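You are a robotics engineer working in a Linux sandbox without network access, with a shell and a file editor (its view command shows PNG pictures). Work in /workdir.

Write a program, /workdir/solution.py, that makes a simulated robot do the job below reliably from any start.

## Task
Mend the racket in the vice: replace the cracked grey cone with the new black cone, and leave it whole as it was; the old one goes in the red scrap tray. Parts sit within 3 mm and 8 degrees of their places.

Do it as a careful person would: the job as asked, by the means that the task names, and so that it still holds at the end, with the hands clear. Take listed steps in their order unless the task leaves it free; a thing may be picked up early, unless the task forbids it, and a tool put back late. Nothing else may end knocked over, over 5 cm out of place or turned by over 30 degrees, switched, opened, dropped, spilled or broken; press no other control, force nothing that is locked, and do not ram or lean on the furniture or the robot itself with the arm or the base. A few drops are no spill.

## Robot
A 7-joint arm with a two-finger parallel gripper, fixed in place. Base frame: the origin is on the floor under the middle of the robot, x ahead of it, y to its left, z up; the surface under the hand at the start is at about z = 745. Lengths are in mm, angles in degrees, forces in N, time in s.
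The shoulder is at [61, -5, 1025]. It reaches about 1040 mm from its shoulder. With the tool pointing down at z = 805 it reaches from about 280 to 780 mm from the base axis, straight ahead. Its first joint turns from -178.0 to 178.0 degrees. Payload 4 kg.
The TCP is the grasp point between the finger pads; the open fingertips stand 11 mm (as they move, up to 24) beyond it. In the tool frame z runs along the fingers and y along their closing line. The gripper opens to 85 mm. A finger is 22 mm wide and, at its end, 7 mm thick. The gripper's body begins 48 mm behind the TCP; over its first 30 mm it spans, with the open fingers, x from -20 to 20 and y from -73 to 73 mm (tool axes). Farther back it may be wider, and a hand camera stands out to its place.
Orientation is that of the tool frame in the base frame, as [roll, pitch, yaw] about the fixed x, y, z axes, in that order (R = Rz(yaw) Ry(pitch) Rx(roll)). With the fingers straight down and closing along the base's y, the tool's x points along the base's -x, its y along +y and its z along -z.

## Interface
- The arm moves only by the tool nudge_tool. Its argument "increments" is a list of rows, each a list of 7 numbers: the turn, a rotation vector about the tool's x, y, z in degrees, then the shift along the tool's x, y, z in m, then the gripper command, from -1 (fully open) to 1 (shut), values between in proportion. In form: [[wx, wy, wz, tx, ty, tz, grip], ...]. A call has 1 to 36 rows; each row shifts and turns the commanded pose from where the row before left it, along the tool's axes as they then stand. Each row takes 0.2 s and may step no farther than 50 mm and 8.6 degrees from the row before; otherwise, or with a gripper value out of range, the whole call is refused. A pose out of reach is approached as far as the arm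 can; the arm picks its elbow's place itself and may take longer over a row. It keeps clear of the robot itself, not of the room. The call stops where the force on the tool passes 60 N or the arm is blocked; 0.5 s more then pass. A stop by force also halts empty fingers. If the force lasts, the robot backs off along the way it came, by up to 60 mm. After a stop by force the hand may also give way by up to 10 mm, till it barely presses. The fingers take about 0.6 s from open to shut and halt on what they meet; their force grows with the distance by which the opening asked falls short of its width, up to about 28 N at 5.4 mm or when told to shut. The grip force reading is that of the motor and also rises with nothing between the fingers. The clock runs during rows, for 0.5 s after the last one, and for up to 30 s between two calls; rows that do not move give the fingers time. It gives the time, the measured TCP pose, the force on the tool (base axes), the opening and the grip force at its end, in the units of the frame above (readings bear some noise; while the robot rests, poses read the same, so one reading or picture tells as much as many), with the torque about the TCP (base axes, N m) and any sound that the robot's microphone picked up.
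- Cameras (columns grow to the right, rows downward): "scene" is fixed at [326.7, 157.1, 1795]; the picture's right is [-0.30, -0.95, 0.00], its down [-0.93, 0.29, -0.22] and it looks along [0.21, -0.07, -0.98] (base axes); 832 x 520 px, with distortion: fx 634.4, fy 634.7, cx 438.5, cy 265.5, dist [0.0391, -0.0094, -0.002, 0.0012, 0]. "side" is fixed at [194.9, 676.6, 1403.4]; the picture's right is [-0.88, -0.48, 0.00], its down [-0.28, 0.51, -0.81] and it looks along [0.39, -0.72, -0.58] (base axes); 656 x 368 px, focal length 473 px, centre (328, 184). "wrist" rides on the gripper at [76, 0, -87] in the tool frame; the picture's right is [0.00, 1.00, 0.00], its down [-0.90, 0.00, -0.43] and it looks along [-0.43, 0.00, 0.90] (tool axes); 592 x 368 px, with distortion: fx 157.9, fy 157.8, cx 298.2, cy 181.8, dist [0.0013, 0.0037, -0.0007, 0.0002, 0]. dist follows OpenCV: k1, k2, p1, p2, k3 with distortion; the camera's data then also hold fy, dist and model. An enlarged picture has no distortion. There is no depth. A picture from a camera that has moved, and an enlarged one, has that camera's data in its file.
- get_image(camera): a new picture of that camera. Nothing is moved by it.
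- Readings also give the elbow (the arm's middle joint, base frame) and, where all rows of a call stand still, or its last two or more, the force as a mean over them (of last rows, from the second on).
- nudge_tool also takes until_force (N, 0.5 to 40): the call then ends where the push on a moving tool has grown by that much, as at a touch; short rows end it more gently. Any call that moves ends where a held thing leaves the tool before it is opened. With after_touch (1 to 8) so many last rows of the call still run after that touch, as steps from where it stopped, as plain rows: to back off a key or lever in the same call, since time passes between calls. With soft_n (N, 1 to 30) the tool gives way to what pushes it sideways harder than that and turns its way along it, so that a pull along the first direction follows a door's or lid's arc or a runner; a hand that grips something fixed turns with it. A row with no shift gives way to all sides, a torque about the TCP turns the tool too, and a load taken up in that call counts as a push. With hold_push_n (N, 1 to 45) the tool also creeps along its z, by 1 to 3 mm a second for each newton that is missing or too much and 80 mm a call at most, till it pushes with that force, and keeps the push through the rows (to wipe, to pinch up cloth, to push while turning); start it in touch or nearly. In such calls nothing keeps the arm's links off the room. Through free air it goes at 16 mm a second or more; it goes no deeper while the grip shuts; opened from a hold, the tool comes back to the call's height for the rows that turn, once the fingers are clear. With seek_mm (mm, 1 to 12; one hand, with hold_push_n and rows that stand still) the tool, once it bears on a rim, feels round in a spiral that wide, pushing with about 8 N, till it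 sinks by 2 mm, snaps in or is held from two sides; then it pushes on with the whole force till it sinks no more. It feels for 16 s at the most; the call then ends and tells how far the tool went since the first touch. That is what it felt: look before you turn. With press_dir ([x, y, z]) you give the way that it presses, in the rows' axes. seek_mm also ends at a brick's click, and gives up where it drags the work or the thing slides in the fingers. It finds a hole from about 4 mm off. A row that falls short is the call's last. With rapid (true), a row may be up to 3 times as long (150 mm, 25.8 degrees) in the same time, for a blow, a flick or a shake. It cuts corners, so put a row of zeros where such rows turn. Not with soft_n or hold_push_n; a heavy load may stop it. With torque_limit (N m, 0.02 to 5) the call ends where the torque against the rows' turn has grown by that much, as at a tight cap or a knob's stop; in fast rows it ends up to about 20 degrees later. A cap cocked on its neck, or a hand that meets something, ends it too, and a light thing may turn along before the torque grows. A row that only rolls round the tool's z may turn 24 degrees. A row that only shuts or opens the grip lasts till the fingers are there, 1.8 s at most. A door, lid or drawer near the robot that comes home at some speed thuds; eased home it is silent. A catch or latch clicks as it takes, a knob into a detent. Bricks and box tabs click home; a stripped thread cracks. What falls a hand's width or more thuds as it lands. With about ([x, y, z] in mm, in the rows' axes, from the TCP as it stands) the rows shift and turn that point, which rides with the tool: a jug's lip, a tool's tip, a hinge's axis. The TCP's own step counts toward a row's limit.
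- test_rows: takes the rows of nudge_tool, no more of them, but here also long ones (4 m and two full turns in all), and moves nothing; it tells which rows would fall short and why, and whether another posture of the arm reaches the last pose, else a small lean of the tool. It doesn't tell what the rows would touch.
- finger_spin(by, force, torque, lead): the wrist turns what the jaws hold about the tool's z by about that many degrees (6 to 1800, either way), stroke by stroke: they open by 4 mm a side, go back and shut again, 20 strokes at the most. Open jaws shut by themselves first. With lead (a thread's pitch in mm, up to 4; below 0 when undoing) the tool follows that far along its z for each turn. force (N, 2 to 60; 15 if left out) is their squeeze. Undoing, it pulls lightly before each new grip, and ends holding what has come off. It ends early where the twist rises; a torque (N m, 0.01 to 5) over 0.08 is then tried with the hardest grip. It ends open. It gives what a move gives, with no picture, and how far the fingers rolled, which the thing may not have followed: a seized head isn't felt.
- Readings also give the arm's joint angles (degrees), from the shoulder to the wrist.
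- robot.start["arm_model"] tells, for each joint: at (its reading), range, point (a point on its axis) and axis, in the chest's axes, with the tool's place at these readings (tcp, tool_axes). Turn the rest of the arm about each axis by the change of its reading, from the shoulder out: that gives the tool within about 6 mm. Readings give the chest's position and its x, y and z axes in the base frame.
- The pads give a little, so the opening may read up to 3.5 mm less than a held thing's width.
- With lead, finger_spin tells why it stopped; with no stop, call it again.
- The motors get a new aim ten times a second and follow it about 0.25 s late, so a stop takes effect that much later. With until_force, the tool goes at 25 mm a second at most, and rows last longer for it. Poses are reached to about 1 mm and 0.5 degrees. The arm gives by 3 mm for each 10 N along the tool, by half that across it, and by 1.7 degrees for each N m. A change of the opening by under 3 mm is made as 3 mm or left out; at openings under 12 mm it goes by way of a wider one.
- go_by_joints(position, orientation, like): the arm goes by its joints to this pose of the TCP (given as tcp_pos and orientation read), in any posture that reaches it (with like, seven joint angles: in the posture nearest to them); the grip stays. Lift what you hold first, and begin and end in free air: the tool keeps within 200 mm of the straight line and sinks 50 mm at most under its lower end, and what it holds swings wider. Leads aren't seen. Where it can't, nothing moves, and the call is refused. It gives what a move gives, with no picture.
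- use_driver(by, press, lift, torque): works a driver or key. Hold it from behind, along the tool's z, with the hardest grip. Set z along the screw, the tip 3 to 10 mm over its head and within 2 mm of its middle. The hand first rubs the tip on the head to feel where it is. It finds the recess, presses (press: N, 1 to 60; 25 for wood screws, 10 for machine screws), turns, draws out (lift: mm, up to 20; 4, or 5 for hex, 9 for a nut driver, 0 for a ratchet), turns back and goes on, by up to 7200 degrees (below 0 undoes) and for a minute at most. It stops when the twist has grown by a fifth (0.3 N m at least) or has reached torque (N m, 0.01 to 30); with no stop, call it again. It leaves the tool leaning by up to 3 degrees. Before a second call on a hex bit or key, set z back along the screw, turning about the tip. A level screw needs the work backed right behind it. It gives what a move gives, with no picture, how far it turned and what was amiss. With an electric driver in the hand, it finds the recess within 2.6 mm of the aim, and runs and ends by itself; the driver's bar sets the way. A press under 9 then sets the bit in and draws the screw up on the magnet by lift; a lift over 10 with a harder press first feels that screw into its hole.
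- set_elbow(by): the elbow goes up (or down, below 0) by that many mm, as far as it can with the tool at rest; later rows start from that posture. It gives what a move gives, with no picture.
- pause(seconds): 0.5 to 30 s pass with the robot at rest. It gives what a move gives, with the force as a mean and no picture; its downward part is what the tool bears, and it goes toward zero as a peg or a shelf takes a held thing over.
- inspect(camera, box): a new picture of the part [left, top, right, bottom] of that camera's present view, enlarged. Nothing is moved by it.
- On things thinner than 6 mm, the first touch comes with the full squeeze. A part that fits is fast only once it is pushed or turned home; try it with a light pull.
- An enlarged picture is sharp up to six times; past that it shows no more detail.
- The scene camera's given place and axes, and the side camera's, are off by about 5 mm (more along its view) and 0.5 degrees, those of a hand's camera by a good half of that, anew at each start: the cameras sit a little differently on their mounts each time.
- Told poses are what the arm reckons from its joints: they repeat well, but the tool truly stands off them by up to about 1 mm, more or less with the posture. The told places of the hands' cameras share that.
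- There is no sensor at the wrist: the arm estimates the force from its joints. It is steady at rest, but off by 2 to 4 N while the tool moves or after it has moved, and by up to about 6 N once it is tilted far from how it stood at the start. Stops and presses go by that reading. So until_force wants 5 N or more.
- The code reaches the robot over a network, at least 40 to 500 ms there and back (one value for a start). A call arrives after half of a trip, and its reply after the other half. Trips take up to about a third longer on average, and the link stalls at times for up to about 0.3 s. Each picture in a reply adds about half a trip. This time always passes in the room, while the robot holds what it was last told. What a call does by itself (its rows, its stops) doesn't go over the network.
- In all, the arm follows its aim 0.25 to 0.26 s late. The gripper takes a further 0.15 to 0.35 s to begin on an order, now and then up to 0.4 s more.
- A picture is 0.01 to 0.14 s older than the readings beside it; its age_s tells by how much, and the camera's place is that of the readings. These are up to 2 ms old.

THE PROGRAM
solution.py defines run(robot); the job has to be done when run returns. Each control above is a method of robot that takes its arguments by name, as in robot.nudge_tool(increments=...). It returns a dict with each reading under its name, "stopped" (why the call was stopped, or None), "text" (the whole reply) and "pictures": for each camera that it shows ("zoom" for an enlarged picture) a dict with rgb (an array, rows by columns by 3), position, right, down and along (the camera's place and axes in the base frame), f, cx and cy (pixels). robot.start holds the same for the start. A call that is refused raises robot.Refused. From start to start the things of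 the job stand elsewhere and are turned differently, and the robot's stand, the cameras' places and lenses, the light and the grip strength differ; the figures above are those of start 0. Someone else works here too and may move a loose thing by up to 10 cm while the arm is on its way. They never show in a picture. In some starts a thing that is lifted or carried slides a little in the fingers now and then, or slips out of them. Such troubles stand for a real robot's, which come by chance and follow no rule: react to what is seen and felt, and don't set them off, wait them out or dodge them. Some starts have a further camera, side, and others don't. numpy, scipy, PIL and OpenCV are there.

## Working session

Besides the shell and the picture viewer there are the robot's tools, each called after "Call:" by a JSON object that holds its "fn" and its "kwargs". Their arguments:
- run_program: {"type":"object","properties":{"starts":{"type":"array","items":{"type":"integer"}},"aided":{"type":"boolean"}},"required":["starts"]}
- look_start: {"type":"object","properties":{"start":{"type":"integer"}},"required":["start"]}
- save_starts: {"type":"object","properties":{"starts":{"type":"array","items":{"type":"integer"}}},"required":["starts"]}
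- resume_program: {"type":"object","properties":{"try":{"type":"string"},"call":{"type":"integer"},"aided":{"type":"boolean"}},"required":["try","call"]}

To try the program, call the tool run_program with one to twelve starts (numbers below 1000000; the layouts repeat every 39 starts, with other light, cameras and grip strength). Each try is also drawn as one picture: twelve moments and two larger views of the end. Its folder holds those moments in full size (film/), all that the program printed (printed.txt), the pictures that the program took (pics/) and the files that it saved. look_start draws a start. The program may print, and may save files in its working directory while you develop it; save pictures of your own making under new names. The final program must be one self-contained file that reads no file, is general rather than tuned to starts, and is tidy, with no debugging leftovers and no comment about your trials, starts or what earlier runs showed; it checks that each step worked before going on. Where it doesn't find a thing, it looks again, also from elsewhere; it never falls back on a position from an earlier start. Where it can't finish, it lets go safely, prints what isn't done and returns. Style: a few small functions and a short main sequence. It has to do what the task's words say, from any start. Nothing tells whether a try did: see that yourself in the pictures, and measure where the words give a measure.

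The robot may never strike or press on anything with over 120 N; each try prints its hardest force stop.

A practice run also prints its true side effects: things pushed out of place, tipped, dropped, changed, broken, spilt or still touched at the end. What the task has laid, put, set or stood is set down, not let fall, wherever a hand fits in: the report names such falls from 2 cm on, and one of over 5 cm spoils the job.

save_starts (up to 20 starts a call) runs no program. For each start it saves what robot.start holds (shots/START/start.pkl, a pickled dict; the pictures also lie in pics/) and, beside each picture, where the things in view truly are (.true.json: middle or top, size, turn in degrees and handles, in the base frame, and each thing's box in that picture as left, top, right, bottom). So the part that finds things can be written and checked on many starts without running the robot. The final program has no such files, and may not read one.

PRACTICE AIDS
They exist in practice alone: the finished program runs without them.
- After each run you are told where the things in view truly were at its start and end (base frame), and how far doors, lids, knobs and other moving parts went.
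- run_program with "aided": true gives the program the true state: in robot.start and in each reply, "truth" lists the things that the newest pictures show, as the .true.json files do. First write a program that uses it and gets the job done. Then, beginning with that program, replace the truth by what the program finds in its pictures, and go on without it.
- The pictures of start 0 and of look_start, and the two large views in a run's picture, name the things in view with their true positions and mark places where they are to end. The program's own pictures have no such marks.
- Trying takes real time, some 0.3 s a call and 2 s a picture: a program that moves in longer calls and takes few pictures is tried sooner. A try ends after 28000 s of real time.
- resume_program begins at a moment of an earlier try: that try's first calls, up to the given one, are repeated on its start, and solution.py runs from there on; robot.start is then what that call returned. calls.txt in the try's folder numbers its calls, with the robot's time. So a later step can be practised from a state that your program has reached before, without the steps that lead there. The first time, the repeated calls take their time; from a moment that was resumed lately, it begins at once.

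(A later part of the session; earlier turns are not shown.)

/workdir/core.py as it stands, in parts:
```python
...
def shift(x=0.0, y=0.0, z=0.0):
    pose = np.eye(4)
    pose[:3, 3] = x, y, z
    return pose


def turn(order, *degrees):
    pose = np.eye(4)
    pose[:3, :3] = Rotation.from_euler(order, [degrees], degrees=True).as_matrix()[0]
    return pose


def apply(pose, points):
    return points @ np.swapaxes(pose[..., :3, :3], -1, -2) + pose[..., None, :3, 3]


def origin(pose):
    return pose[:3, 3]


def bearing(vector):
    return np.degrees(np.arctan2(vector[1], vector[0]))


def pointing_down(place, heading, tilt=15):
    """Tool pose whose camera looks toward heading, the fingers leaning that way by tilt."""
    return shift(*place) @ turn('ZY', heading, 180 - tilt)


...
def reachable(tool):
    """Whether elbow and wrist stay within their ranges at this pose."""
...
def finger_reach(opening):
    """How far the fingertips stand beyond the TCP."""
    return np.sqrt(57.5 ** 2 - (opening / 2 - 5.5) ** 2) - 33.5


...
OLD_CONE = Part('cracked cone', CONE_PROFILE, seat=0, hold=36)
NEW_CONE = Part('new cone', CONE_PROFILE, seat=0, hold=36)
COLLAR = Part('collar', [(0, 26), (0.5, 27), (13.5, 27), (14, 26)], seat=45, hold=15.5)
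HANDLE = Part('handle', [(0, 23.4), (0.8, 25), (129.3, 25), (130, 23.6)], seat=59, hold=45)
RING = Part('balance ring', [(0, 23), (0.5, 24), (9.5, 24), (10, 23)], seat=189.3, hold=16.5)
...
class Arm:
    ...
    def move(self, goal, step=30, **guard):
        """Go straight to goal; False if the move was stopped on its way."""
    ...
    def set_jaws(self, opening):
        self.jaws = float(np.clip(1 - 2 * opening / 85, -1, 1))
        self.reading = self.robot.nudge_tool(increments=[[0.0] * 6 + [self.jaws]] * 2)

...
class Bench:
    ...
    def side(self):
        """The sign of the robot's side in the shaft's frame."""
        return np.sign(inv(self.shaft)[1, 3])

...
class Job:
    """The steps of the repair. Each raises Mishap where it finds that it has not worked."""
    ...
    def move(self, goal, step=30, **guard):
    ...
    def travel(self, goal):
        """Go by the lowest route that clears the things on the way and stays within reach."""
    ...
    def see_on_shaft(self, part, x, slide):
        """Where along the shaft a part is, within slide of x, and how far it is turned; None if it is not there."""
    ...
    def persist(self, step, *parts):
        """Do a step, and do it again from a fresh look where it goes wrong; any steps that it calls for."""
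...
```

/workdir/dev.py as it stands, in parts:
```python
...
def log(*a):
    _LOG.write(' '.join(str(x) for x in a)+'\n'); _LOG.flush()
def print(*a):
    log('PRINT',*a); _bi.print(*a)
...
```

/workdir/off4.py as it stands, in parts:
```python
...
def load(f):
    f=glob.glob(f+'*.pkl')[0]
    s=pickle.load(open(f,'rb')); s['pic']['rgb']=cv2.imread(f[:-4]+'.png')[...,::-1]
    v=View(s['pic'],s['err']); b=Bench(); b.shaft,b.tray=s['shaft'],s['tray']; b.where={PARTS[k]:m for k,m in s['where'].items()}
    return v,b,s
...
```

```bash
cd /workdir && cat > exp_level6.py <<'EOF'

# ---- flat-edge levelling experiment
TOUCH={OLD_CONE:32,NEW_CONE:32,COLLAR:8.5,HANDLE:65,RING:6}
def corner_drag(self,part,angle):
    b=self.bench
    hand=b.shaft@turn('X',-12*b.side())@pointing_down((0,0,0),0,-20); hand[:3,3]=0
    corners=np.array([(x,y,finger_reach(0)) for x in(-10,10) for y in(-7,7)])
    corner=min(apply(hand,corners),key=lambda c:c[2])
    def at(y,z,x=0): return shift(*origin(b.shaft@shift(part.seat+TOUCH[part]-1+x,y,part.width/2+z))-corner)@hand
    way=np.radians(angle)*part.width/2
    self.travel(at(0,12)); self.move(at(0,-1),2); self.move(at(-way,-1),1); self.move(at(-way,-1,-2),1); self.move(at(-way,12,-5),20)
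def level(self,part,roll,depth,back):
    b=self.bench
    hand=pointing_down((0,0,0),0,-28)
    edge=min(apply(hand,np.array([(x,0,finger_reach(0)) for x in(-10,10)])),key=lambda c:c[2])
    def at(x,y,z): return b.shaft@shift(part.seat+TOUCH[part]+x,y,part.width/2+z)@shift(*-edge)@hand
    def pos(): return origin(inv(b.shaft)@self.arm.tool)-origin(inv(b.shaft)@at(0,0,0))
    way=np.radians(roll)*part.width/2
    self.travel(at(0,-way,12)); P=[]
    self.move(at(0,-way,2.5),3); P.append(pos())
    self.move(at(0,-way,-0.7),1); P.append(pos())
    if back: self.move(at(back,-way,-0.7),1); P.append(pos())
    self.move(at(back,0,-depth),0.7); P.append(pos()); F=self.arm.reading['wrist_force']
    self.move(at(-3,0,-depth),1); P.append(pos())
    self.move(at(-6,0,1.5),1); P.append(pos())
    self.move(at(-6,0,12),20)
    log('  level',part.name,'%.1f way %.1f'%(roll,way),*P,F)
def rolls(self,p,n=3):
    q=np.array([(self.see_on_shaft(p,p.seat,6) or (0,99))[1] for _ in range(n)]); return q
def fmt(q): return '%.0f'%q.mean() if np.ptp(q)<1 else '%.0f..%.0f'%(q.min(),q.max())
def _run(robot):
    self=Job(robot); self.persist(self.find_racket)
    parts=[OLD_CONE,COLLAR,HANDLE,RING]; rng=np.random.default_rng(int(abs(robot.start['tcp_pos'][0])*10))
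    def all_(tag=''):
        m={p:rolls(self,p,3) for p in parts}
        _bi.print(tag,'['+' | '.join(fmt(m[p]) for p in parts)+']'); return m
    for depth,back in VARIANTS:
        self.arm.set_jaws(0)
        for p in parts: corner_drag(self,p,rng.uniform(-12,12))
        self.arm.set_jaws(60)
        _bi.print(f'd{depth} b{back}:',end=' ')
        for p in parts:
            q=rolls(self,p); self.arm.set_jaws(0)
            level(self,p,(q.min()+q.max())/2,depth,back if p is not OLD_CONE else back); self.arm.set_jaws(60)
            _bi.print(fmt(q),'>',fmt(rolls(self,p)),end='; ')
        robot.pause(seconds=10)
        all_('->')
VARIANTS=[(2.5,1.0),(2.5,0),(4,1.0),(1.5,1.0)]
EOF
cat core.py dev.py exp_level6.py > solution.py
```

```text
(no output)
```

Call:
{"fn": "run_program", "kwargs": {"starts": [1000,1005,1007,1010]}}

```text
start 1000: the program ran to its end; ended at 545 s after 465 calls; force stops 0; side effects: none; picture: runs/047_start1000/film.png
truly, at the start (base frame, mm): new black cone middle [418.0, -38.0, 758.0], turned 61.0 degrees; blue collar middle [646.0, 12.0, 804.0], turned -90.0 degrees; orange racket handle middle [646.0, 85.0, 804.0], turned 90.0 degrees; balance ring middle [646.0, 155.0, 804.0], turned -90.0 degrees; white butt cap middle [646.0, 171.0, 805.0], turned -90.0 degrees; cracked grey cone middle [646.0, -17.0, 804.0], turned -90.0 degrees; red scrap tray top [664.0, 220.0, 749.0], turned 11.0 degrees
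truly, at the end (base frame, mm): new black cone middle [418.0, -38.0, 758.0], turned 61.0 degrees; blue collar middle [646.0, 12.0, 804.0], turned -180.0 degrees; orange racket handle middle [646.0, 84.0, 804.0], turned -180.0 degrees; balance ring middle [646.0, 154.0, 804.0], turned -180.0 degrees; white butt cap middle [646.0, 171.0, 805.0], turned -84.0 degrees; cracked grey cone middle [646.0, -17.0, 804.0], turned -180.0 degrees; red scrap tray top [664.0, 220.0, 749.0], turned 11.0 degrees; red scrap tray middle [664.0, 220.0, 759.0], turned 11.0 degrees; handle leaflet middle [891.0, 120.0, 878.0], turned -88.0 degrees
d2.5 b1.0: -9 > 1; -12 > -1..1; -11..-5 > -4; -0 > -1; -> [-2 | -2 | -4 | -2]
d2.5 b0: 3 > 5; -12 > -2..-0; -9 > -0; -10..-7 > -6..-2; -> [7 | -2 | -1 | -8..-5]
d4 b1.0: 16 > 4; 11 > 6..9; -13 > -4; -15 > 2..8; -> [4 | 7 | -4 | 3..7]
d1.5 b1.0: -0 > 6; 2..6 > 1..7; 5 > 4..9; 11 > 3..9; -> [6 | 6 | 7 | 3..10]

start 1005: the program crashed; ended at 132 s after 97 calls; force stops 0; side effects: none; picture: runs/047_start1005/film.png
truly, at the start (base frame, mm): new black cone middle [526.0, 104.0, 758.0], turned 65.0 degrees; blue collar middle [646.0, 212.0, 804.0], turned -90.0 degrees; orange racket handle middle [646.0, 285.0, 804.0], turned 90.0 degrees; balance ring middle [646.0, 355.0, 804.0], turned -90.0 degrees; white butt cap middle [646.0, 371.0, 805.0], turned -90.0 degrees; cracked grey cone middle [646.0, 183.0, 804.0], turned -90.0 degrees; red scrap tray top [641.0, 384.0, 749.0], turned 127.0 degrees
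truly, at the end (base frame, mm): new black cone middle [526.0, 104.0, 758.0], turned 65.0 degrees; blue collar middle [646.0, 212.0, 804.0], turned -180.0 degrees; orange racket handle middle [646.0, 284.0, 804.0], turned 0.0 degrees; balance ring middle [646.0, 355.0, 804.0], turned -180.0 degrees; white butt cap middle [646.0, 371.0, 805.0], turned -85.0 degrees; cracked grey cone middle [646.0, 183.0, 804.0], turned 180.0 degrees; red scrap tray top [641.0, 384.0, 749.0], turned 127.0 degrees; red scrap tray middle [641.0, 384.0, 759.0], turned 127.0 degrees; handle leaflet middle [902.0, 383.0, 878.0], turned -91.0 degrees
d2.5 b1.0: -1 > 4; -4 > 8..11; -4 > 0; Traceback (most recent call last):
  File "<frozen runpy>", line 203, in _run_module_as_main
  File "<frozen runpy>", line 88, in _run_code
  File "solution.py", line 1083, in run
    try: _run(robot)
         ~~~~^^^^^^^
  File "solution.py", line 1131, in _run
    level(self,p,(q.min()+q.max())/2,depth,back if p is not OLD_CONE else back); self.arm.set_jaws(60)
    ~~~~~^^^^^^^^^^^^^^^^^^^^^^^^^^^^^^^^^^^^^^^^^^^^^^^^^^^^^^^^^^^^^^^^^^^^^^
  File "solution.py", line 1106, in level
    self.travel(at(0,-way,12)); P=[]
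    ~~~~~~~~~~~^^^^^^^^^^^^^^^
  File "solution.py", line 634, in travel
    raise Mishap('the arm could not go where it should')
<run_path>.Mishap: the arm could not go where it should

start 1007: the program ran to its end; ended at 611 s after 466 calls; force stops 0; side effects: none; picture: runs/047_start1007/film.png
truly, at the start (base frame, mm): new black cone middle [424.0, -27.0, 758.0], turned 95.0 degrees; blue collar middle [596.0, 62.0, 804.0], turned -90.0 degrees; orange racket handle middle [596.0, 135.0, 804.0], turned 90.0 degrees; balance ring middle [596.0, 205.0, 804.0], turned -90.0 degrees; white butt cap middle [596.0, 221.0, 805.0], turned -90.0 degrees; cracked grey cone middle [596.0, 33.0, 804.0], turned -90.0 degrees; red scrap tray top [628.0, 65.0, 749.0], turned 111.0 degrees
truly, at the end (base frame, mm): new black cone middle [424.0, -27.0, 758.0], turned 95.0 degrees; blue collar middle [596.0, 62.0, 805.0], turned -179.0 degrees; orange racket handle middle [596.0, 134.0, 804.0], turned 0.0 degrees; balance ring middle [596.0, 204.0, 804.0], turned -180.0 degrees; white butt cap middle [596.0, 221.0, 805.0], turned -95.0 degrees; cracked grey cone middle [596.0, 33.0, 804.0], turned -180.0 degrees; red scrap tray top [628.0, 65.0, 749.0], turned 111.0 degrees; red scrap tray middle [628.0, 65.0, 759.0], turned 111.0 degrees; handle leaflet middle [850.0, 18.0, 878.0], turned -92.0 degrees
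d2.5 b1.0: -2 > -3; -10..-8 > -6..-0; -12..-8 > -0; 8 > 2..10; -> [-5 | -7 | -1 | 8..11]
d2.5 b0: -7 > 4; -10 > -8..-5; -15 > -1; -1..2 > 5..10; -> [2 | -9 | -2 | 9]
d4 b1.0: 9 > 5; -18 > -1; -10 > -3; 17 > 2..7; -> [3 | -2 | -4 | 2..10]
d1.5 b1.0: 5 > 5; -7 > 1; -11 > -0; 19 > 2..9; -> [5 | 0 | -1 | 7..11]

start 1010: the program ran to its end; ended at 542 s after 466 calls; force stops 0; side effects: none; picture: runs/047_start1010/film.png
truly, at the start (base frame, mm): new black cone middle [407.0, 80.0, 758.0], turned 73.0 degrees; blue collar middle [596.0, 162.0, 804.0], turned -90.0 degrees; orange racket handle middle [596.0, 234.0, 804.0], turned 90.0 degrees; balance ring middle [596.0, 304.0, 804.0], turned -90.0 degrees; white butt cap middle [596.0, 321.0, 805.0], turned -90.0 degrees; cracked grey cone middle [596.0, 133.0, 804.0], turned -90.0 degrees; red scrap tray top [669.0, 349.0, 749.0], turned 80.0 degrees
truly, at the end (base frame, mm): new black cone middle [407.0, 80.0, 758.0], turned 73.0 degrees; blue collar middle [596.0, 162.0, 804.0], turned -180.0 degrees; orange racket handle middle [596.0, 234.0, 804.0], turned 180.0 degrees; balance ring middle [596.0, 304.0, 804.0], turned -180.0 degrees; white butt cap middle [596.0, 321.0, 805.0], turned -92.0 degrees; cracked grey cone middle [596.0, 132.0, 804.0], turned -180.0 degrees; red scrap tray top [669.0, 349.0, 749.0], turned 80.0 degrees; red scrap tray middle [669.0, 349.0, 759.0], turned 80.0 degrees; handle leaflet middle [858.0, 285.0, 878.0], turned -89.0 degrees
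d2.5 b1.0: 5 > 7; 1..7 > 2..7; 8 > 6; 6..9 > 3..9; -> [8 | 6 | 5 | 6..11]
d2.5 b0: 8 > 7; 8..11 > 6..10; 12 > 6..7; 11 > 3..7; -> [8 | 13 | 5 | 3..8]
d4 b1.0: 7 > 5; 12 > 1..7; 6 > 3..7; 11 > 8..10; -> [4 | 6 | 8 | 10]
d1.5 b1.0: 1 > 6; 7 > 12; 9 > 6; 3..4 > 2..6; -> [8 | 10 | 6 | 3..6]
```

```bash
cd /workdir; for s in 1000 1010; do grep -h "  level" runs/047_start$s/log.txt | cut -c9-; done; tail -4 runs/047_start1005/log.txt | cut -c1-300; grep -n "mv " runs/047_start1005/log.txt | tail -3 | cut -c1-400
```

```text
cracked cone -8.9 way -1.9 [-0.1  2.   1.8] [-0.   0.9  1.4] [0.1 0.9 1.4] [ 0.3 -0.   0.7] [-0.  -0.3  0.7] [-6.5  0.5  0.8] [0.8, -2.0, 7.3]
collar -11.7 way -2.8 [-0.3  2.4  2.1] [-0.   1.9  1.7] [-0.   2.   1.7] [ 0.4 -0.5  0.9] [-0.4 -0.7  1. ] [-6.3  0.3  1.2] [-0.2, -1.8, 6.7]
handle -7.8 way -1.7 [-0.1  1.5  2.2] [0.1 0.5 0.8] [0.2 0.7 0.8] [ 0.3 -0.   0.6] [ 0.1 -0.   0.7] [-5.9 -0.2  1.1] [0.3, -1.2, 5.8]
balance ring -0.3 way -0.1 [-0.2 -0.   2.2] [-0.1 -0.   0.9] [-0.  -0.   0.9] [-0.  -0.   0.9] [-0.7 -0.   1.3] [-5.9  0.6  0.9] [-1.2, -1.8, 7.4]
cracked cone 2.9 way 0.6 [-0.6 -0.4  2.3] [-0.2 -0.6  0.8] [-0.2 -0.7  0.8] [-0.3 -0.6  0.8] [-5.8  0.1  0.8] [-1.3, -1.1, 6.4]
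collar -12.2 way -2.9 [0.3 2.3 2.7] [-0.   2.   1.3] [-0.   0.4  0.9] [-0.4 -0.5  1. ] [-6.1 -0.   0.9] [-0.5, 1.5, 6.9]
handle -9.4 way -2.0 [0.5 2.2 2.5] [0.4 1.5 1.4] [0.6 0.4 1. ] [0.5 0.2 1. ] [-5.7  0.3  0.8] [0.3, -0.8, 5.8]
balance ring -8.7 way -1.8 [0.1 2.  2.6] [0.3 1.2 1.4] [0.5 0.3 1. ] [0.2 0.2 1. ] [-6.2 -0.3  1.2] [-0.4, -0.9, 5.2]
cracked cone 15.6 way 3.4 [ 0.6 -3.7  1.5] [ 0.6 -3.9  1. ] [ 0.6 -3.9  1. ] [ 0.8 -1.   0.8] [ 0.7 -1.   0.8] [-5.   0.1  1. ] [-0.8, -0.8, 8.6]
collar 11.0 way 2.6 [ 0.6 -2.9  2.4] [ 0.7 -3.1  1. ] [ 0.7 -2.6  0.9] [ 0.7 -0.9  0.7] [ 0.4 -0.5  0.8] [-5.5  0.7  1. ] [1.1, -1.2, 7.5]
handle -12.6 way -2.8 [-0.5  2.8  2.2] [0.1 2.  1.4] [-0.1  1.5  1.3] [-0.   0.2  0.9] [-0.2  0.2  0.9] [-6.2  0.4  1. ] [-1.7, 0.0, 9.3]
balance ring -14.8 way -3.1 [-0.4  3.   1.7] [-0.1  2.3  1.7] [-0.1  2.3  1.7] [ 0.3 -0.1  0.9] [-0.2 -0.6  0.9] [-6.2  0.6  1. ] [-1.2, -1.5, 8.9]
cracked cone -0.0 way -0.0 [-0.4  0.4  1.5] [-0.1 -0.   1. ] [-0.  -0.7  0.9] [-0.  -0.7  0.9] [-0.5 -0.6  0.9] [-6.   0.1  1. ] [0.2, -2.0, 6.0]
collar 4.1 way 1.0 [-0.2 -0.4  1.4] [-0.1 -0.7  0.9] [-0.2 -1.3  1.1] [-0.  -0.7  0.8] [-0.5 -0.4  0.8] [-6.4  0.1  0.9] [1.0, -0.9, 5.9]
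handle 5.3 way 1.1 [-0.4 -0.8  2.2] [-0.3 -1.1  1.2] [-0.3 -0.9  1.1] [-0.3 -0.7  1. ] [-0.5 -0.4  1.1] [-6.1 -0.1  1. ] [-0.8, -1.5, 6.5]
balance ring 11.1 way 2.3 [ 0.2 -2.5  1.7] [ 0.2 -2.9  1.2] [ 0.4 -2.5  1.2] [ 0.9 -1.1  1.1] [-0.  -0.2  0.8] [-5.5  0.5  1. ] [-0.3, -1.5, 5.1]
cracked cone 5.5 way 1.2 [ 0.6 -1.1  3.1] [ 0.1 -0.9  1.1] [ 0.1 -1.3  1.2] [ 0.2 -1.   1. ] [-0.2 -0.4  1.1] [-5.9  0.5  1. ] [-1.5, -1.2, 6.2]
collar 4.2 way 1.0 [-0.1 -0.9  1.8] [-0.3 -1.2  0.8] [-0.1 -1.5  0.8] [ 0.  -1.3  0.7] [-0.3 -1.1  0.7] [-6.  -0.7  1. ] [-0.7, -0.6, 7.1]
handle 7.7 way 1.7 [ 0.1 -2.   2.2] [-0.2 -2.   1.2] [ 0.  -2.8  1.4] [ 0.2 -1.3  1.2] [-0.2 -0.6  1.1] [-6.2 -0.1  1.1] [-1.2, -1.8, 5.9]
balance ring 7.4 way 1.5 [ 0.  -1.9  1.6] [ 0.  -2.1  1.6] [ 0.  -1.4  1.4] [ 0.3 -0.7  0.9] [-0.7 -0.6  1.2] [-5.1  0.3  1.1] [-2.7, -0.6, 4.5]
cracked cone 7.6 way 1.7 [ 0.3 -1.6  2.9] [ 0.  -1.6  1.2] [-0.1 -0.5  0.7] [-0.4 -0.1  0.8] [-5.7  0.6  1.1] [-0.4, -0.4, 6.7]
collar 9.8 way 2.3 [-0.5 -1.8  2.2] [-0.5 -2.1  1.7] [-0.4 -1.4  1.2] [-0.6 -0.7  0.8] [-5.8 -0.1  1. ] [-1.3, -0.3, 6.1]
handle 11.6 way 2.5 [-0.6 -2.6  1.9] [-0.6 -2.9  1.5] [-0.6 -0.7  1.1] [-0.7 -0.5  1. ] [-6.   0.1  1.1] [-2.1, -0.8, 5.7]
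balance ring 11.0 way 2.3 [ 0.1 -2.9  1.7] [ 0.1 -2.6  1.3] [ 0.1 -0.9  1.2] [-0.3 -0.7  1.2] [-5.9 -0.4  1.1] [1.1, -0.5, 4.7]
cracked cone 6.7 way 1.5 [-0.2 -1.2  1.2] [-0.1 -1.2  0.7] [-0.1 -1.2  0.7] [ 0.  -1.   0.9] [-0.2 -1.   0.9] [-6.7  0.7  1. ] [-0.7, -1.4, 8.4]
collar 11.6 way 2.7 [-0.2 -2.4  2. ] [ 0.  -2.6  1.5] [ 0.  -2.9  1.4] [ 0.3 -0.8  0.9] [ 0.1 -0.4  0.9] [-6.   0.6  1.1] [-1.5, -1.3, 8.5]
handle 6.3 way 1.4 [ 0.  -0.8  1.8] [ 0.1 -1.9  1.5] [ 0.1 -1.5  1.4] [ 0.3 -0.3  1.1] [ 0.  -0.2  1.1] [-4.8  0.   1.2] [-2.7, -2.9, 9.9]
balance ring 11.3 way 2.4 [ 0.2 -2.1  1.9] [ 0.3 -2.3  1.4] [ 0.3 -2.4  1.4] [ 0.6 -0.6  0.8] [ 0.3 -0.3  0.8] [-6.   0.2  1.2] [-1.7, -1.4, 7.9]
cracked cone 1.4 way 0.3 [ 0.  -0.2  2.6] [ 0.2 -0.7  1.1] [ 0.2 -0.5  1.1] [ 0.3 -0.6  1.1] [-0.2 -0.3  1.1] [-5.8  0.2  1. ] [-0.3, -2.5, 5.3]
collar 7.1 way 1.7 [-0.4 -1.1  1.6] [-0.4 -0.8  1.2] [-0.3 -0.9  1.3] [-0.2 -0.2  1.2] [-0.5 -0.1  1.2] [-6.1 -0.2  1.1] [-1.5, -2.2, 4.5]
handle 8.7 way 1.9 [-0.1 -2.1  1.8] [-0.2 -2.   1.3] [-0.2 -2.7  1.4] [ 0.1 -1.4  1.2] [-0.2 -0.3  1. ] [-6.4 -0.3  1.1] [-1.0, -1.0, 4.5]
balance ring 3.5 way 0.7 [-0.4 -0.8  2.1] [-0.4 -0.8  1.1] [ 0.2 -1.2  1.3] [ 0.  -1.1  1.2] [-1.2 -0.3  1.2] [-6.  -0.3  1. ] [0.1, -1.3, 5.2]
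    raise Mishap('the arm could not go where it should')
<run_path>.Mishap: the arm could not go where it should

exits [] cpu 6
115:  mv travel<hover<see_on_shaft    t=124 c=[646.3 364.3 891.4 -90.1  14.9  -0.2] e=[-0.   0.  -0.5] F=[-0.8, -0.3, 1.5] op=60.5 j6,7=[72.3, -107.4]  
123:  mv travel<level<_run            t=130 c=[647.  360.5 868.7 -90.2 -10.5   0.1] e=[-2.4  2.6 14.7] F=[0.7, 0.6, 0.6] op=0.0 j6,7=[106.2, -122.7]  ['out of reach, approached as far as the arm can: row 5 (row 5: joint 4 at its end (1 is at the shoulder); short by 4.0 mm and 5.0 degrees)']
124:  mv travel<level<_run            t=132 c=[646.2 358.7 868.  -90.3 -11.3   0.2] e=[-3.2  0.8 14. ] F=[0.5, 1.4, 0.4] op=0.0 j6,7=[105.6, -122.6]  ['out of reach, approached as far as the arm can: row 1 (row 1: joint 4 at its end (1 is at the shoulder); short by 4.0 mm and 5.0 degrees)']
```

```bash
cd /workdir && ls shots | head -50 | tr '\n' ' '; cat > /tmp/reach.py <<'EOF'
import sys,glob,json,pickle
sys.path.insert(0,'/workdir')
from core import *
sh={}
for f in glob.glob('/workdir/runs/0[34]*/0*.pkl'):
    s=int(f.split('start')[1].split('/')[0])%39
    if s in sh and sh[s][1]>3: continue
    d=pickle.load(open(f,'rb'))
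    if d['shaft'] is not None: sh[s]=(d['shaft'],sh.get(s,(0,0))[1]+1)
print(len(sh))
pl=sorted({(int(round(m[0,3]/50)*50),int(round(m[1,3]/25)*25),int(round(bearing(m[:3,0])/90)*90)) for m,_ in sh.values()})
print(pl)
for lean in (12,20,28):
  for tilt in (-20,-15):
    bad=[]
    for x,y,h in pl:
        S=shift(x-4,y,804.5)@turn('Z',h); side=np.sign(inv(S)[1,3])
        hand=S@turn('X',-lean*side)@pointing_down((0,0,0),0,tilt); hand[:3,3]=0
        corners=np.array([(a,b,finger_reach(0)) for a in(-10,10) for b in(-7,7)])
        corner=min(apply(hand,corners),key=lambda c:c[2])
        ok=all(reachable(shift(*origin(S@shift(xx,0,12+z))-corner)@hand) for xx in(28,195) for z in (0,12,30))
        if not ok: bad.append((x,y))
    print(lean,tilt,bad)
EOF
python3 /tmp/reach.py
```

```text
0 1 10 11 12 13 14 15 16 17 18 19 2 20 21 22 23 24 25 26 27 28 29 3 30 31 32 33 34 35 36 37 38 4 5 6 7 8 9 21
[(600, -50, 90), (600, 0, 90), (600, 50, 90), (600, 100, 90), (600, 150, 90), (650, -50, 90), (650, 50, 90), (650, 100, 90), (650, 150, 90), (700, -200, 90), (700, -50, 90), (700, 50, 90)]
12 -20 []
12 -15 []
20 -20 []
20 -15 []
28 -20 []
28 -15 []
```

```bash
cd /workdir && cat > /tmp/reach.py <<'EOF'
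import sys,glob,json,pickle
sys.path.insert(0,'/workdir')
from core import *
import re
pl=set()
for s in range(39):
    fs=glob.glob(f'/workdir/shots/{s}/**/*.true.json',recursive=True)
    got=None
    for f in fs:
        d=json.load(open(f)); th=d if isinstance(d,list) else d.get('things',d)
        for t in (th if isinstance(th,list) else th.values()):
            if 'collar' in t['name']: got=t['middle']
    pl.add((round(got[0]),round(got[1])-52))
pl=sorted(pl);print(pl)
for lean in (12,20,28):
  for tilt in (-28,-20,-15):
    bad=[]
    for x,y in pl:
        S=shift(x,y,804.5)@turn('Z',90); side=np.sign(inv(S)[1,3])
        hand=S@turn('X',-lean*side)@pointing_down((0,0,0),0,tilt); hand[:3,3]=0
        corners=np.array([(a,b,finger_reach(0)) for a in(-10,10) for b in(-7,7)])
        corner=min(apply(hand,corners),key=lambda c:c[2])
        ok=all(reachable(shift(*origin(S@shift(xx,0,12+z))-corner)@hand) for xx in(28,195) for z in (0,12,30))
        if not ok: bad.append((x,y))
    print(lean,tilt,bad,hand[:3,2].round(2))
EOF
python3 /tmp/reach.py
```

```text
Traceback (most recent call last):
  File "/tmp/reach.py", line 12, in <module>
    if 'collar' in t['name']: got=t['middle']
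                                  ~^^^^^^^^^^
KeyError: 'middle'
```

```bash
cd /workdir && python3 - <<'EOF'
import json,glob
f=glob.glob('shots/0/**/*.true.json',recursive=True)[0]
print(str(json.load(open(f)))[:500])
EOF
```

```text
{'time_s': 0.0, 'things': [{'name': 'new black cone', 'centre': [477.0, 45.0, 758.0], 'size': [25.0, 25.0, 45.0], 'yaw': 100.0, 'tilt': 90, 'foot_top_z': [745.0, 770.0], 'box': [340, 145, 360, 157]}, {'name': 'blue collar', 'centre': [646.0, 162.0, 804.0], 'size': [27.0, 27.0, 14.0], 'yaw': -90.0, 'tilt': 90, 'foot_top_z': [791.0, 818.0], 'box': [386, 212, 394, 222]}, {'name': 'orange racket handle', 'centre': [646.0, 235.0, 804.0], 'size': [25.0, 25.0, 130.0], 'yaw': 90.0, 'tilt': 90, 'foot_top
```

```bash
cd /workdir && sed -i "s/t\['middle'\]/t['centre']/" /tmp/reach.py && python3 /tmp/reach.py
```

```text
[(596, -40), (596, 10), (596, 60), (596, 110), (596, 160), (646, -40), (646, 10), (646, 60), (646, 110), (646, 160), (696, -190), (696, -40), (696, 10), (696, 60), (696, 110)]
12 -28 [(646, 160), (696, 110)] [ 0.18 -0.47 -0.86]
12 -20 [] [ 0.2  -0.34 -0.92]
12 -15 [] [ 0.2  -0.26 -0.94]
20 -28 [] [ 0.3  -0.47 -0.83]
20 -20 [] [ 0.32 -0.34 -0.88]
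20 -15 [] [ 0.33 -0.26 -0.91]
28 -28 [] [ 0.41 -0.47 -0.78]
28 -20 [] [ 0.44 -0.34 -0.83]
28 -15 [] [ 0.45 -0.26 -0.85]
```

```bash
cd /workdir && cat > exp_level7.py <<'EOF'

# ---- corner levelling variants
TOUCH={OLD_CONE:32,NEW_CONE:32,COLLAR:7,HANDLE:65,RING:5}
def frame(self,part):
    b=self.bench
    hand=turn('X',-20*b.side())@pointing_down((0,0,0),0,-20)
    corner=min(apply(hand,np.array([(x,y,finger_reach(0)) for x in(-10,10) for y in(-7,7)])),key=lambda c:c[2])
    def at(x,y,z): return b.shaft@shift(part.seat+TOUCH[part]+x,y,part.width/2+z)@shift(*-corner)@hand
    def pos(): return origin(inv(b.shaft)@self.arm.tool)-origin(inv(b.shaft)@at(0,0,0))
    return at,pos
def corner_drag(self,part,angle):
    at,pos=frame(self,part); way=np.radians(angle)*part.width/2
    self.travel(at(0,0,12)); self.move(at(0,0,-1.5),2); self.move(at(0,-way,-1.5),1); self.move(at(-2,-way,-1.5),1); self.move(at(-5,-way,12),20)
def level(self,part,roll,v):
    at,pos=frame(self,part); way=np.radians(roll)*part.width/2; P=[]; d=v['d']
    def go(x,y,z,s): self.move(at(x,y,z),s); P.append(pos())
    self.travel(at(0,-way,12)); go(0,-way,2,3); go(0,-way,-d,1)
    y=P[-1][1]+way; x=0
    if v['back']: x=v['back']
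    go(x,y,-d,0.7)
    if v['fb']:
        go(-1.5,y,-d,1); y+=(P[1][1]+way-P[-1][1]); go(-2,y,-d,1)
    else: go(-2.5,y,-d,1)
    if v['slow']: go(-6,y,2,0.5)
    go(-6,y,12,20)
    log('  level',part.name,'%.1f way %.1f'%(roll,way),*P)
def rolls(self,p,n=3):
    q=np.array([(self.see_on_shaft(p,p.seat,6) or (0,99))[1] for _ in range(n)]); return q
def fmt(q): return '%.0f'%q.mean() if np.ptp(q)<1 else '%.0f..%.0f'%(q.min(),q.max())
def _run(robot):
    self=Job(robot); self.persist(self.find_racket)
    parts=[OLD_CONE,COLLAR,HANDLE,RING]; rng=np.random.default_rng(int(abs(robot.start['tcp_pos'][0])*10))
    def all_(tag=''):
        m={p:rolls(self,p,3) for p in parts}
        _bi.print(tag,'['+' | '.join(fmt(m[p]) for p in parts)+']'); return m
    all_('t0')
    for v in VARIANTS:
        self.arm.set_jaws(0)
        for p in parts: corner_drag(self,p,rng.uniform(-12,12))
        self.arm.set_jaws(60)
        _bi.print(*v.values(),':',end=' ')
        for p in parts:
            q=rolls(self,p); self.arm.set_jaws(0)
            level(self,p,(q.min()+q.max())/2,v); self.arm.set_jaws(60)
            r=rolls(self,p); log('  result',fmt(r))
            _bi.print(fmt(q),'>',fmt(r),end='; ')
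        all_('->')
VARIANTS=[dict(d=1,back=1,fb=0,slow=0),dict(d=1,back=1,fb=1,slow=0),dict(d=1,back=1,fb=0,slow=1),dict(d=0.3,back=1,fb=0,slow=1),dict(d=1,back=0,fb=0,slow=0)]
EOF
cat core.py dev.py exp_level7.py > solution.py
```

```text
(no output)
```

Call:
{"fn": "run_program", "kwargs": {"starts": [1000,1005,1007,1010]}}

```text
start 1000: the program ran to its end; ended at 589 s after 579 calls; force stops 0; side effects: none; picture: runs/048_start1000/film.png
truly, at the start (base frame, mm): new black cone middle [418.0, -38.0, 758.0], turned 61.0 degrees; blue collar middle [646.0, 12.0, 804.0], turned -90.0 degrees; orange racket handle middle [646.0, 85.0, 804.0], turned 90.0 degrees; balance ring middle [646.0, 155.0, 804.0], turned -90.0 degrees; white butt cap middle [646.0, 171.0, 805.0], turned -90.0 degrees; cracked grey cone middle [646.0, -17.0, 804.0], turned -90.0 degrees; red scrap tray top [664.0, 220.0, 749.0], turned 11.0 degrees
truly, at the end (base frame, mm): new black cone middle [418.0, -38.0, 758.0], turned 61.0 degrees; blue collar middle [646.0, 12.0, 804.0], turned 0.0 degrees; orange racket handle middle [646.0, 84.0, 804.0], turned 0.0 degrees; balance ring middle [646.0, 154.0, 804.0], turned 0.0 degrees; white butt cap middle [646.0, 171.0, 805.0], turned -96.0 degrees; cracked grey cone middle [646.0, -17.0, 804.0], turned 0.0 degrees; red scrap tray top [664.0, 220.0, 749.0], turned 11.0 degrees; red scrap tray middle [664.0, 220.0, 759.0], turned 11.0 degrees; handle leaflet middle [891.0, 120.0, 878.0], turned -88.0 degrees
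t0 [1 | 0 | -0 | -0]
1 1 0 0 : -10 > -9; -11..-7 > -11..-6; -1 > -1; -8 > -11; -> [-9 | -12 | -1 | -11]
1 1 1 0 : -7 > -8; -12 > -17; -6..-4 > -5; -15 > -13; -> [-8 | -17 | -5 | -13]
1 1 0 1 : -6..-4 > -7; -9 > -13; -11 > -13; -21 > -14; -> [-7 | -13 | -13 | -14]
0.3 1 0 1 : -10 > -11; 14 > 14; -16 > -16; 22 > -23..22; -> [-11 | 15 | -17 | 22]
1 0 0 0 : -18..6 > -19..6; 13 > 13; -15 > -13; 22 > 22; -> [-15 | 16 | -13 | 21]

start 1005: the program ran to its end; ended at 662 s after 580 calls; force stops 0; side effects: none; picture: runs/048_start1005/film.png
truly, at the start (base frame, mm): new black cone middle [526.0, 104.0, 758.0], turned 65.0 degrees; blue collar middle [646.0, 212.0, 804.0], turned -90.0 degrees; orange racket handle middle [646.0, 285.0, 804.0], turned 90.0 degrees; balance ring middle [646.0, 355.0, 804.0], turned -90.0 degrees; white butt cap middle [646.0, 371.0, 805.0], turned -90.0 degrees; cracked grey cone middle [646.0, 183.0, 804.0], turned -90.0 degrees; red scrap tray top [641.0, 384.0, 749.0], turned 127.0 degrees
truly, at the end (base frame, mm): new black cone middle [526.0, 104.0, 758.0], turned 65.0 degrees; blue collar middle [646.0, 212.0, 804.0], turned 0.0 degrees; orange racket handle middle [646.0, 284.0, 804.0], turned 0.0 degrees; balance ring middle [646.0, 354.0, 804.0], turned -180.0 degrees; white butt cap middle [646.0, 371.0, 805.0], turned -86.0 degrees; cracked grey cone middle [646.0, 183.0, 804.0], turned 0.0 degrees; red scrap tray top [641.0, 384.0, 749.0], turned 127.0 degrees; red scrap tray middle [641.0, 384.0, 759.0], turned 127.0 degrees; handle leaflet middle [902.0, 383.0, 878.0], turned -91.0 degrees
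t0 [1 | 0 | 0 | 0]
1 1 0 0 : -7 > -6; -1..1 > -2; -11 > -9..-7; 10 > 10; -> [-4 | 1 | -8 | 10]
1 1 1 0 : -1 > -4; -12 > -10; -16 > -12..-9; 12 > 11; -> [-1 | -9 | -9 | 11]
1 1 0 1 : -4 > -7; -12 > -8; -6..-4 > -8; 13 > 13; -> [-4 | -7 | -8 | 13]
0.3 1 0 1 : -15 > -11; -14 > -12; -13 > -13; 12 > 12; -> [-12 | -12 | -13 | 13]
1 0 0 0 : 19 > 15; -15 > -9..-5; -22 > -9; 15 > 14; -> [15 | -12 | -9 | 15]

start 1007: the program ran to its end; ended at 678 s after 579 calls; force stops 0; side effects: none; picture: runs/048_start1007/film.png
truly, at the start (base frame, mm): new black cone middle [424.0, -27.0, 758.0], turned 95.0 degrees; blue collar middle [596.0, 62.0, 804.0], turned -90.0 degrees; orange racket handle middle [596.0, 135.0, 804.0], turned 90.0 degrees; balance ring middle [596.0, 205.0, 804.0], turned -90.0 degrees; white butt cap middle [596.0, 221.0, 805.0], turned -90.0 degrees; cracked grey cone middle [596.0, 33.0, 804.0], turned -90.0 degrees; red scrap tray top [628.0, 65.0, 749.0], turned 111.0 degrees
truly, at the end (base frame, mm): new black cone middle [424.0, -27.0, 758.0], turned 95.0 degrees; blue collar middle [596.0, 62.0, 804.0], turned 0.0 degrees; orange racket handle middle [596.0, 134.0, 804.0], turned -180.0 degrees; balance ring middle [596.0, 204.0, 804.0], turned 0.0 degrees; white butt cap middle [596.0, 221.0, 805.0], turned -91.0 degrees; cracked grey cone middle [596.0, 33.0, 804.0], turned -180.0 degrees; red scrap tray top [628.0, 65.0, 749.0], turned 111.0 degrees; red scrap tray middle [628.0, 65.0, 759.0], turned 111.0 degrees; handle leaflet middle [850.0, 18.0, 878.0], turned -92.0 degrees
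t0 [0 | -0 | 0 | 0]
1 1 0 0 : 5 > 3; -6..-3 > -5..0; 1..5 > 5; 9 > -6..2; -> [3 | -1 | 5 | -6..2]
1 1 1 0 : 8 > 5; 6 > 5; 10 > 3; -11 > -6..-1; -> [7 | 7 | 1 | -6..1]
1 1 0 1 : 16 > 2; 10 > 1..7; 1 > 3..9; 9 > 5..8; -> [2 | 10 | 6 | 5..10]
0.3 1 0 1 : 3 > 0; 13 > 5; 9 > 2..5; 21 > 13; -> [0 | 3 | 5 | 13]
1 0 0 0 : 9 > 7; 14 > -5..-1; 3..7 > 7; 12 > -1..1; -> [5 | -9 | 6 | -5..1]

start 1010: the program ran to its end; ended at 586 s after 579 calls; force stops 0; side effects: none; picture: runs/048_start1010/film.png
truly, at the start (base frame, mm): new black cone middle [407.0, 80.0, 758.0], turned 73.0 degrees; blue collar middle [596.0, 162.0, 804.0], turned -90.0 degrees; orange racket handle middle [596.0, 234.0, 804.0], turned 90.0 degrees; balance ring middle [596.0, 304.0, 804.0], turned -90.0 degrees; white butt cap middle [596.0, 321.0, 805.0], turned -90.0 degrees; cracked grey cone middle [596.0, 133.0, 804.0], turned -90.0 degrees; red scrap tray top [669.0, 349.0, 749.0], turned 80.0 degrees
truly, at the end (base frame, mm): new black cone middle [407.0, 80.0, 758.0], turned 73.0 degrees; blue collar middle [596.0, 162.0, 804.0], turned 0.0 degrees; orange racket handle middle [596.0, 234.0, 804.0], turned -180.0 degrees; balance ring middle [596.0, 304.0, 804.0], turned 0.0 degrees; white butt cap middle [596.0, 321.0, 805.0], turned -75.0 degrees; cracked grey cone middle [596.0, 132.0, 804.0], turned -180.0 degrees; red scrap tray top [669.0, 349.0, 749.0], turned 80.0 degrees; red scrap tray middle [669.0, 349.0, 759.0], turned 80.0 degrees; handle leaflet middle [858.0, 285.0, 878.0], turned -89.0 degrees
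t0 [1 | -0 | -0 | 0]
1 1 0 0 : 4 > 4; 6 > -3; -1 > -4..3; 11 > -9..-2; -> [1 | -2 | -0 | -10..-3]
1 1 1 0 : -3 > -0; -5 > -5..2; 8 > -4..2; -10..-8 > -6..-3; -> [-1 | -1 | -2 | -6..-2]
1 1 0 1 : -4..-3 > 1; 1..6 > -1..6; -4 > -5..-2; -10 > -4..2; -> [2 | 6 | -2 | -3..3]
0.3 1 0 1 : 0 > -1; -5..4 > -8..-5; -4 > -6..1; -10..-7 > -10..-5; -> [2 | -5 | -4 | -10..-4]
1 0 0 0 : 7 > 3; -12..-8 > -6..-0; 3 > 3; -9 > -2..5; -> [5 | -2 | 4 | -2..5]
```

```bash
cd /workdir; for s in 1000 1010; do grep -h -A0 -E "  level|  result" runs/048_start$s/log.txt | cut -c9- | paste - - | head -12; done
```

```text
cracked cone -10.0 way -2.2 [0.7 2.5 1.5] [ 0.6  2.3 -0.4] [ 1.   0.4 -0.9] [-3.   0.6 -1. ] [-6.3  0.2 11.9]	
 -9	
collar -9.1 way -2.1 [-0.1  2.4  1.3] [ 0.   2.2 -0.9] [ 1.2  0.6 -1. ] [-2.7 -0.1 -1.1] [-6.8 -0.2 12.6]	
 -11..-6	
handle -0.8 way -0.2 [-0.3 -0.2  2.1] [ 0.4  0.4 -1.3] [ 1.1  0.1 -1.1] [-2.6 -0.2 -1.4] [-6.   0.2 12.3]	
 -1	
balance ring -8.3 way -1.7 [-0.4  1.8  1.7] [-0.2  1.3 -0.9] [ 1.  -0.4 -0.9] [-2.8 -0.1 -0.7] [-5.5 -0.4 11.9]	
 -11	
cracked cone -6.9 way -1.5 [-0.5  1.6  1. ] [-0.2  1.4 -0.5] [ 1.6 -0.1 -1. ] [-1.7 -0.5 -1.1] [-2.8  0.1 -1.2] [-6.   0.3 12.1]	
 -8	
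collar -12.0 way -2.8 [-0.4  2.6  1. ] [ 0.1  2.7 -0.9] [ 1.6  0.2 -0.8] [-1.2 -0.3 -0.6] [-1.7  0.3 -0.8] [-6.6 -0.3 12. ]	
 -17	
cracked cone 3.7 way 0.8 [-1.1 -0.4  1. ] [-0.3 -1.3 -0.2] [ 0.2 -0.7 -0.3] [-0.5 -0.7 -0.4] [-6.2  0.3 10.9]	
 4	
collar 5.7 way 1.4 [-0.4 -1.3  1.3] [-0.5 -1.7 -0.2] [ 0.2 -1.  -0.3] [-0.9 -0.  -0.2] [-6.7  0.3 10.6]	
 -3	
handle -1.1 way -0.2 [ 0.1 -0.1  1.5] [ 0.2 -0.6 -0. ] [ 0.1 -1.3 -0.2] [-0.2 -1.2 -0.2] [-6.5 -0.1 11.2]	
 -4..3	
balance ring 10.8 way 2.3 [ 0.  -2.3  1.6] [-0.3 -2.7 -0.8] [ 0.1 -1.   0.1] [-0.3  0.3  0.1] [-6.1  0.2 10.8]	
 -9..-2	
cracked cone -3.4 way -0.7 [-0.4  1.1  1.2] [-0.2  0.7 -0. ] [ 0.3  0.1 -0. ] [ 0.  -0.3 -0.1] [ 0.  -0.3 -0.1] [-7.   1.2 11.6]	
 -0	
collar -4.9 way -1.1 [0.  1.2 1. ] [0.  0.5 0.1] [ 0.5 -0.9 -0.3] [-0.2 -0.6 -0.1] [-0.7 -1.2 -0.4] [-6.6 -0.2 10.9]	
 -5..2	
```

```bash
cd /workdir && cat > exp_level8.py <<'EOF'

# ---- corner levelling variants
def frame(self,part,lean):
    b=self.bench
    hand=turn('X',-lean*b.side())@pointing_down((0,0,0),0,-20)
    corner=min(apply(hand,np.array([(x,y*(lean>0),finger_reach(0)) for x in(-10,10) for y in(-7,7)])),key=lambda c:c[2])
    def at(x,y,z): return b.shaft@shift(part.seat+max(part.length/2,part.length-13)+x,y,part.width/2+z)@shift(*-corner)@hand
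    def pos(): return origin(inv(b.shaft)@self.arm.tool)-origin(inv(b.shaft)@at(0,0,0))
    return at,pos
def corner_drag(self,part,angle):
    at,pos=frame(self,part,14); way=np.radians(angle)*part.width/2
    self.travel(at(0,0,12)); self.move(at(0,0,-2),2); self.move(at(0,-way,-2),1); self.move(at(-2,-way,-2),1); self.move(at(-5,-way,12),20)
def level(self,part,roll,v):
    at,pos=frame(self,part,14); way=np.radians(roll)*(part.width/2-2); P=[]; d=2.2
    def go(x,y,z,s): self.move(at(x,y,z),s); P.append(pos())
    self.travel(at(0,-way,12)); go(0,-way,1.5,3); go(0,-way,-d,1)
    goal=P[-1][1]+way; y=goal
    x=dict(A=0,B=2,C=-3,D=2)[v]
    go(x,y,-d,0.7)
    if v=='B': x=-3; go(x,y,-d,1)
    if v=='D': x=-3; go(x,y,-d,1)
    if v!='B':
      for k in range(2):
        err=goal-P[-1][1]
        if abs(err)<0.2: break
        y+=err; go(x,y,-d,0.7)
    if v=='A': go(-3,y,-d,1)
    go(-6,y,12,20)
    log('  level',v,part.name,'%.1f way %.1f'%(roll,way),*P)
def rolls(self,p,n=3):
    q=np.array([(self.see_on_shaft(p,p.seat,6) or (0,99))[1] for _ in range(n)]); return q
def fmt(q): return '%.0f'%q.mean() if np.ptp(q)<1 else '%.0f..%.0f'%(q.min(),q.max())
def _run(robot):
    self=Job(robot); self.persist(self.find_racket)
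    parts=[OLD_CONE,COLLAR,HANDLE,RING]; rng=np.random.default_rng(int(abs(robot.start['tcp_pos'][0])*10))
    for v in 'ABCDABCD':
        self.arm.set_jaws(0)
        for p in parts: corner_drag(self,p,rng.uniform(-8,8))
        self.arm.set_jaws(60)
        for p in parts:
            q=rolls(self,p); self.arm.set_jaws(0)
            level(self,p,(q.min()+q.max())/2,v); self.arm.set_jaws(60)
            r=rolls(self,p); log('  result',v,p.name.split()[-1],q.min(),q.max(),r.min(),r.max())
        for p in parts:
            r=rolls(self,p); log('  final',v,p.name.split()[-1],r.min(),r.max())
EOF
cat core.py dev.py exp_level8.py > solution.py
```

```text
(no output)
```

Call:
{"fn": "run_program", "kwargs": {"starts": [1000,1005,1007,1010]}}

```text
start 1000: the program ran to its end; ended at 900 s after 884 calls; force stops 0; side effects: none; picture: runs/049_start1000/film.png
truly, at the start (base frame, mm): new black cone middle [418.0, -38.0, 758.0], turned 61.0 degrees; blue collar middle [646.0, 12.0, 804.0], turned -90.0 degrees; orange racket handle middle [646.0, 85.0, 804.0], turned 90.0 degrees; balance ring middle [646.0, 155.0, 804.0], turned -90.0 degrees; white butt cap middle [646.0, 171.0, 805.0], turned -90.0 degrees; cracked grey cone middle [646.0, -17.0, 804.0], turned -90.0 degrees; red scrap tray top [664.0, 220.0, 749.0], turned 11.0 degrees
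truly, at the end (base frame, mm): new black cone middle [418.0, -38.0, 758.0], turned 61.0 degrees; blue collar middle [646.0, 12.0, 804.0], turned -180.0 degrees; orange racket handle middle [646.0, 84.0, 804.0], turned -180.0 degrees; balance ring middle [646.0, 154.0, 804.0], turned -180.0 degrees; white butt cap middle [646.0, 171.0, 805.0], turned -138.0 degrees; cracked grey cone middle [646.0, -17.0, 804.0], turned -180.0 degrees; red scrap tray top [664.0, 220.0, 749.0], turned 11.0 degrees; red scrap tray middle [664.0, 220.0, 759.0], turned 11.0 degrees; handle leaflet middle [891.0, 120.0, 878.0], turned -88.0 degrees

start 1005: the program ran to its end; ended at 1022 s after 891 calls; force stops 0; side effects: none; picture: runs/049_start1005/film.png
truly, at the start (base frame, mm): new black cone middle [526.0, 104.0, 758.0], turned 65.0 degrees; blue collar middle [646.0, 212.0, 804.0], turned -90.0 degrees; orange racket handle middle [646.0, 285.0, 804.0], turned 90.0 degrees; balance ring middle [646.0, 355.0, 804.0], turned -90.0 degrees; white butt cap middle [646.0, 371.0, 805.0], turned -90.0 degrees; cracked grey cone middle [646.0, 183.0, 804.0], turned -90.0 degrees; red scrap tray top [641.0, 384.0, 749.0], turned 127.0 degrees
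truly, at the end (base frame, mm): new black cone middle [526.0, 104.0, 758.0], turned 65.0 degrees; blue collar middle [646.0, 212.0, 804.0], turned -180.0 degrees; orange racket handle middle [646.0, 284.0, 804.0], turned -180.0 degrees; balance ring middle [646.0, 354.0, 804.0], turned -180.0 degrees; white butt cap middle [646.0, 371.0, 805.0], turned -73.0 degrees; cracked grey cone middle [646.0, 183.0, 804.0], turned -180.0 degrees; red scrap tray top [641.0, 384.0, 749.0], turned 127.0 degrees; red scrap tray middle [641.0, 384.0, 759.0], turned 127.0 degrees; handle leaflet middle [902.0, 383.0, 878.0], turned -91.0 degrees

start 1007: the program ran to its end; ended at 1039 s after 895 calls; force stops 0; side effects: none; picture: runs/049_start1007/film.png
truly, at the start (base frame, mm): new black cone middle [424.0, -27.0, 758.0], turned 95.0 degrees; blue collar middle [596.0, 62.0, 804.0], turned -90.0 degrees; orange racket handle middle [596.0, 135.0, 804.0], turned 90.0 degrees; balance ring middle [596.0, 205.0, 804.0], turned -90.0 degrees; white butt cap middle [596.0, 221.0, 805.0], turned -90.0 degrees; cracked grey cone middle [596.0, 33.0, 804.0], turned -90.0 degrees; red scrap tray top [628.0, 65.0, 749.0], turned 111.0 degrees
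truly, at the end (base frame, mm): new black cone middle [424.0, -27.0, 758.0], turned 95.0 degrees; blue collar middle [596.0, 62.0, 804.0], turned -180.0 degrees; orange racket handle middle [596.0, 134.0, 804.0], turned -180.0 degrees; balance ring middle [596.0, 204.0, 804.0], turned -180.0 degrees; white butt cap middle [596.0, 221.0, 805.0], turned 27.0 degrees; cracked grey cone middle [596.0, 33.0, 804.0], turned -180.0 degrees; red scrap tray top [628.0, 65.0, 749.0], turned 111.0 degrees; red scrap tray middle [628.0, 65.0, 759.0], turned 111.0 degrees; handle leaflet middle [850.0, 18.0, 878.0], turned -92.0 degrees

start 1010: the program ran to its end; ended at 893 s after 890 calls; force stops 0; side effects: none; picture: runs/049_start1010/film.png
truly, at the start (base frame, mm): new black cone middle [407.0, 80.0, 758.0], turned 73.0 degrees; blue collar middle [596.0, 162.0, 804.0], turned -90.0 degrees; orange racket handle middle [596.0, 234.0, 804.0], turned 90.0 degrees; balance ring middle [596.0, 304.0, 804.0], turned -90.0 degrees; white butt cap middle [596.0, 321.0, 805.0], turned -90.0 degrees; cracked grey cone middle [596.0, 133.0, 804.0], turned -90.0 degrees; red scrap tray top [669.0, 349.0, 749.0], turned 80.0 degrees
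truly, at the end (base frame, mm): new black cone middle [407.0, 80.0, 758.0], turned 73.0 degrees; blue collar middle [596.0, 162.0, 805.0], turned 180.0 degrees; orange racket handle middle [596.0, 234.0, 804.0], turned 180.0 degrees; balance ring middle [596.0, 304.0, 804.0], turned 180.0 degrees; white butt cap middle [596.0, 321.0, 805.0], turned -97.0 degrees; cracked grey cone middle [596.0, 132.0, 805.0], turned 180.0 degrees; red scrap tray top [669.0, 349.0, 749.0], turned 80.0 degrees; red scrap tray middle [669.0, 349.0, 759.0], turned 80.0 degrees; handle leaflet middle [858.0, 285.0, 878.0], turned -89.0 degrees
```

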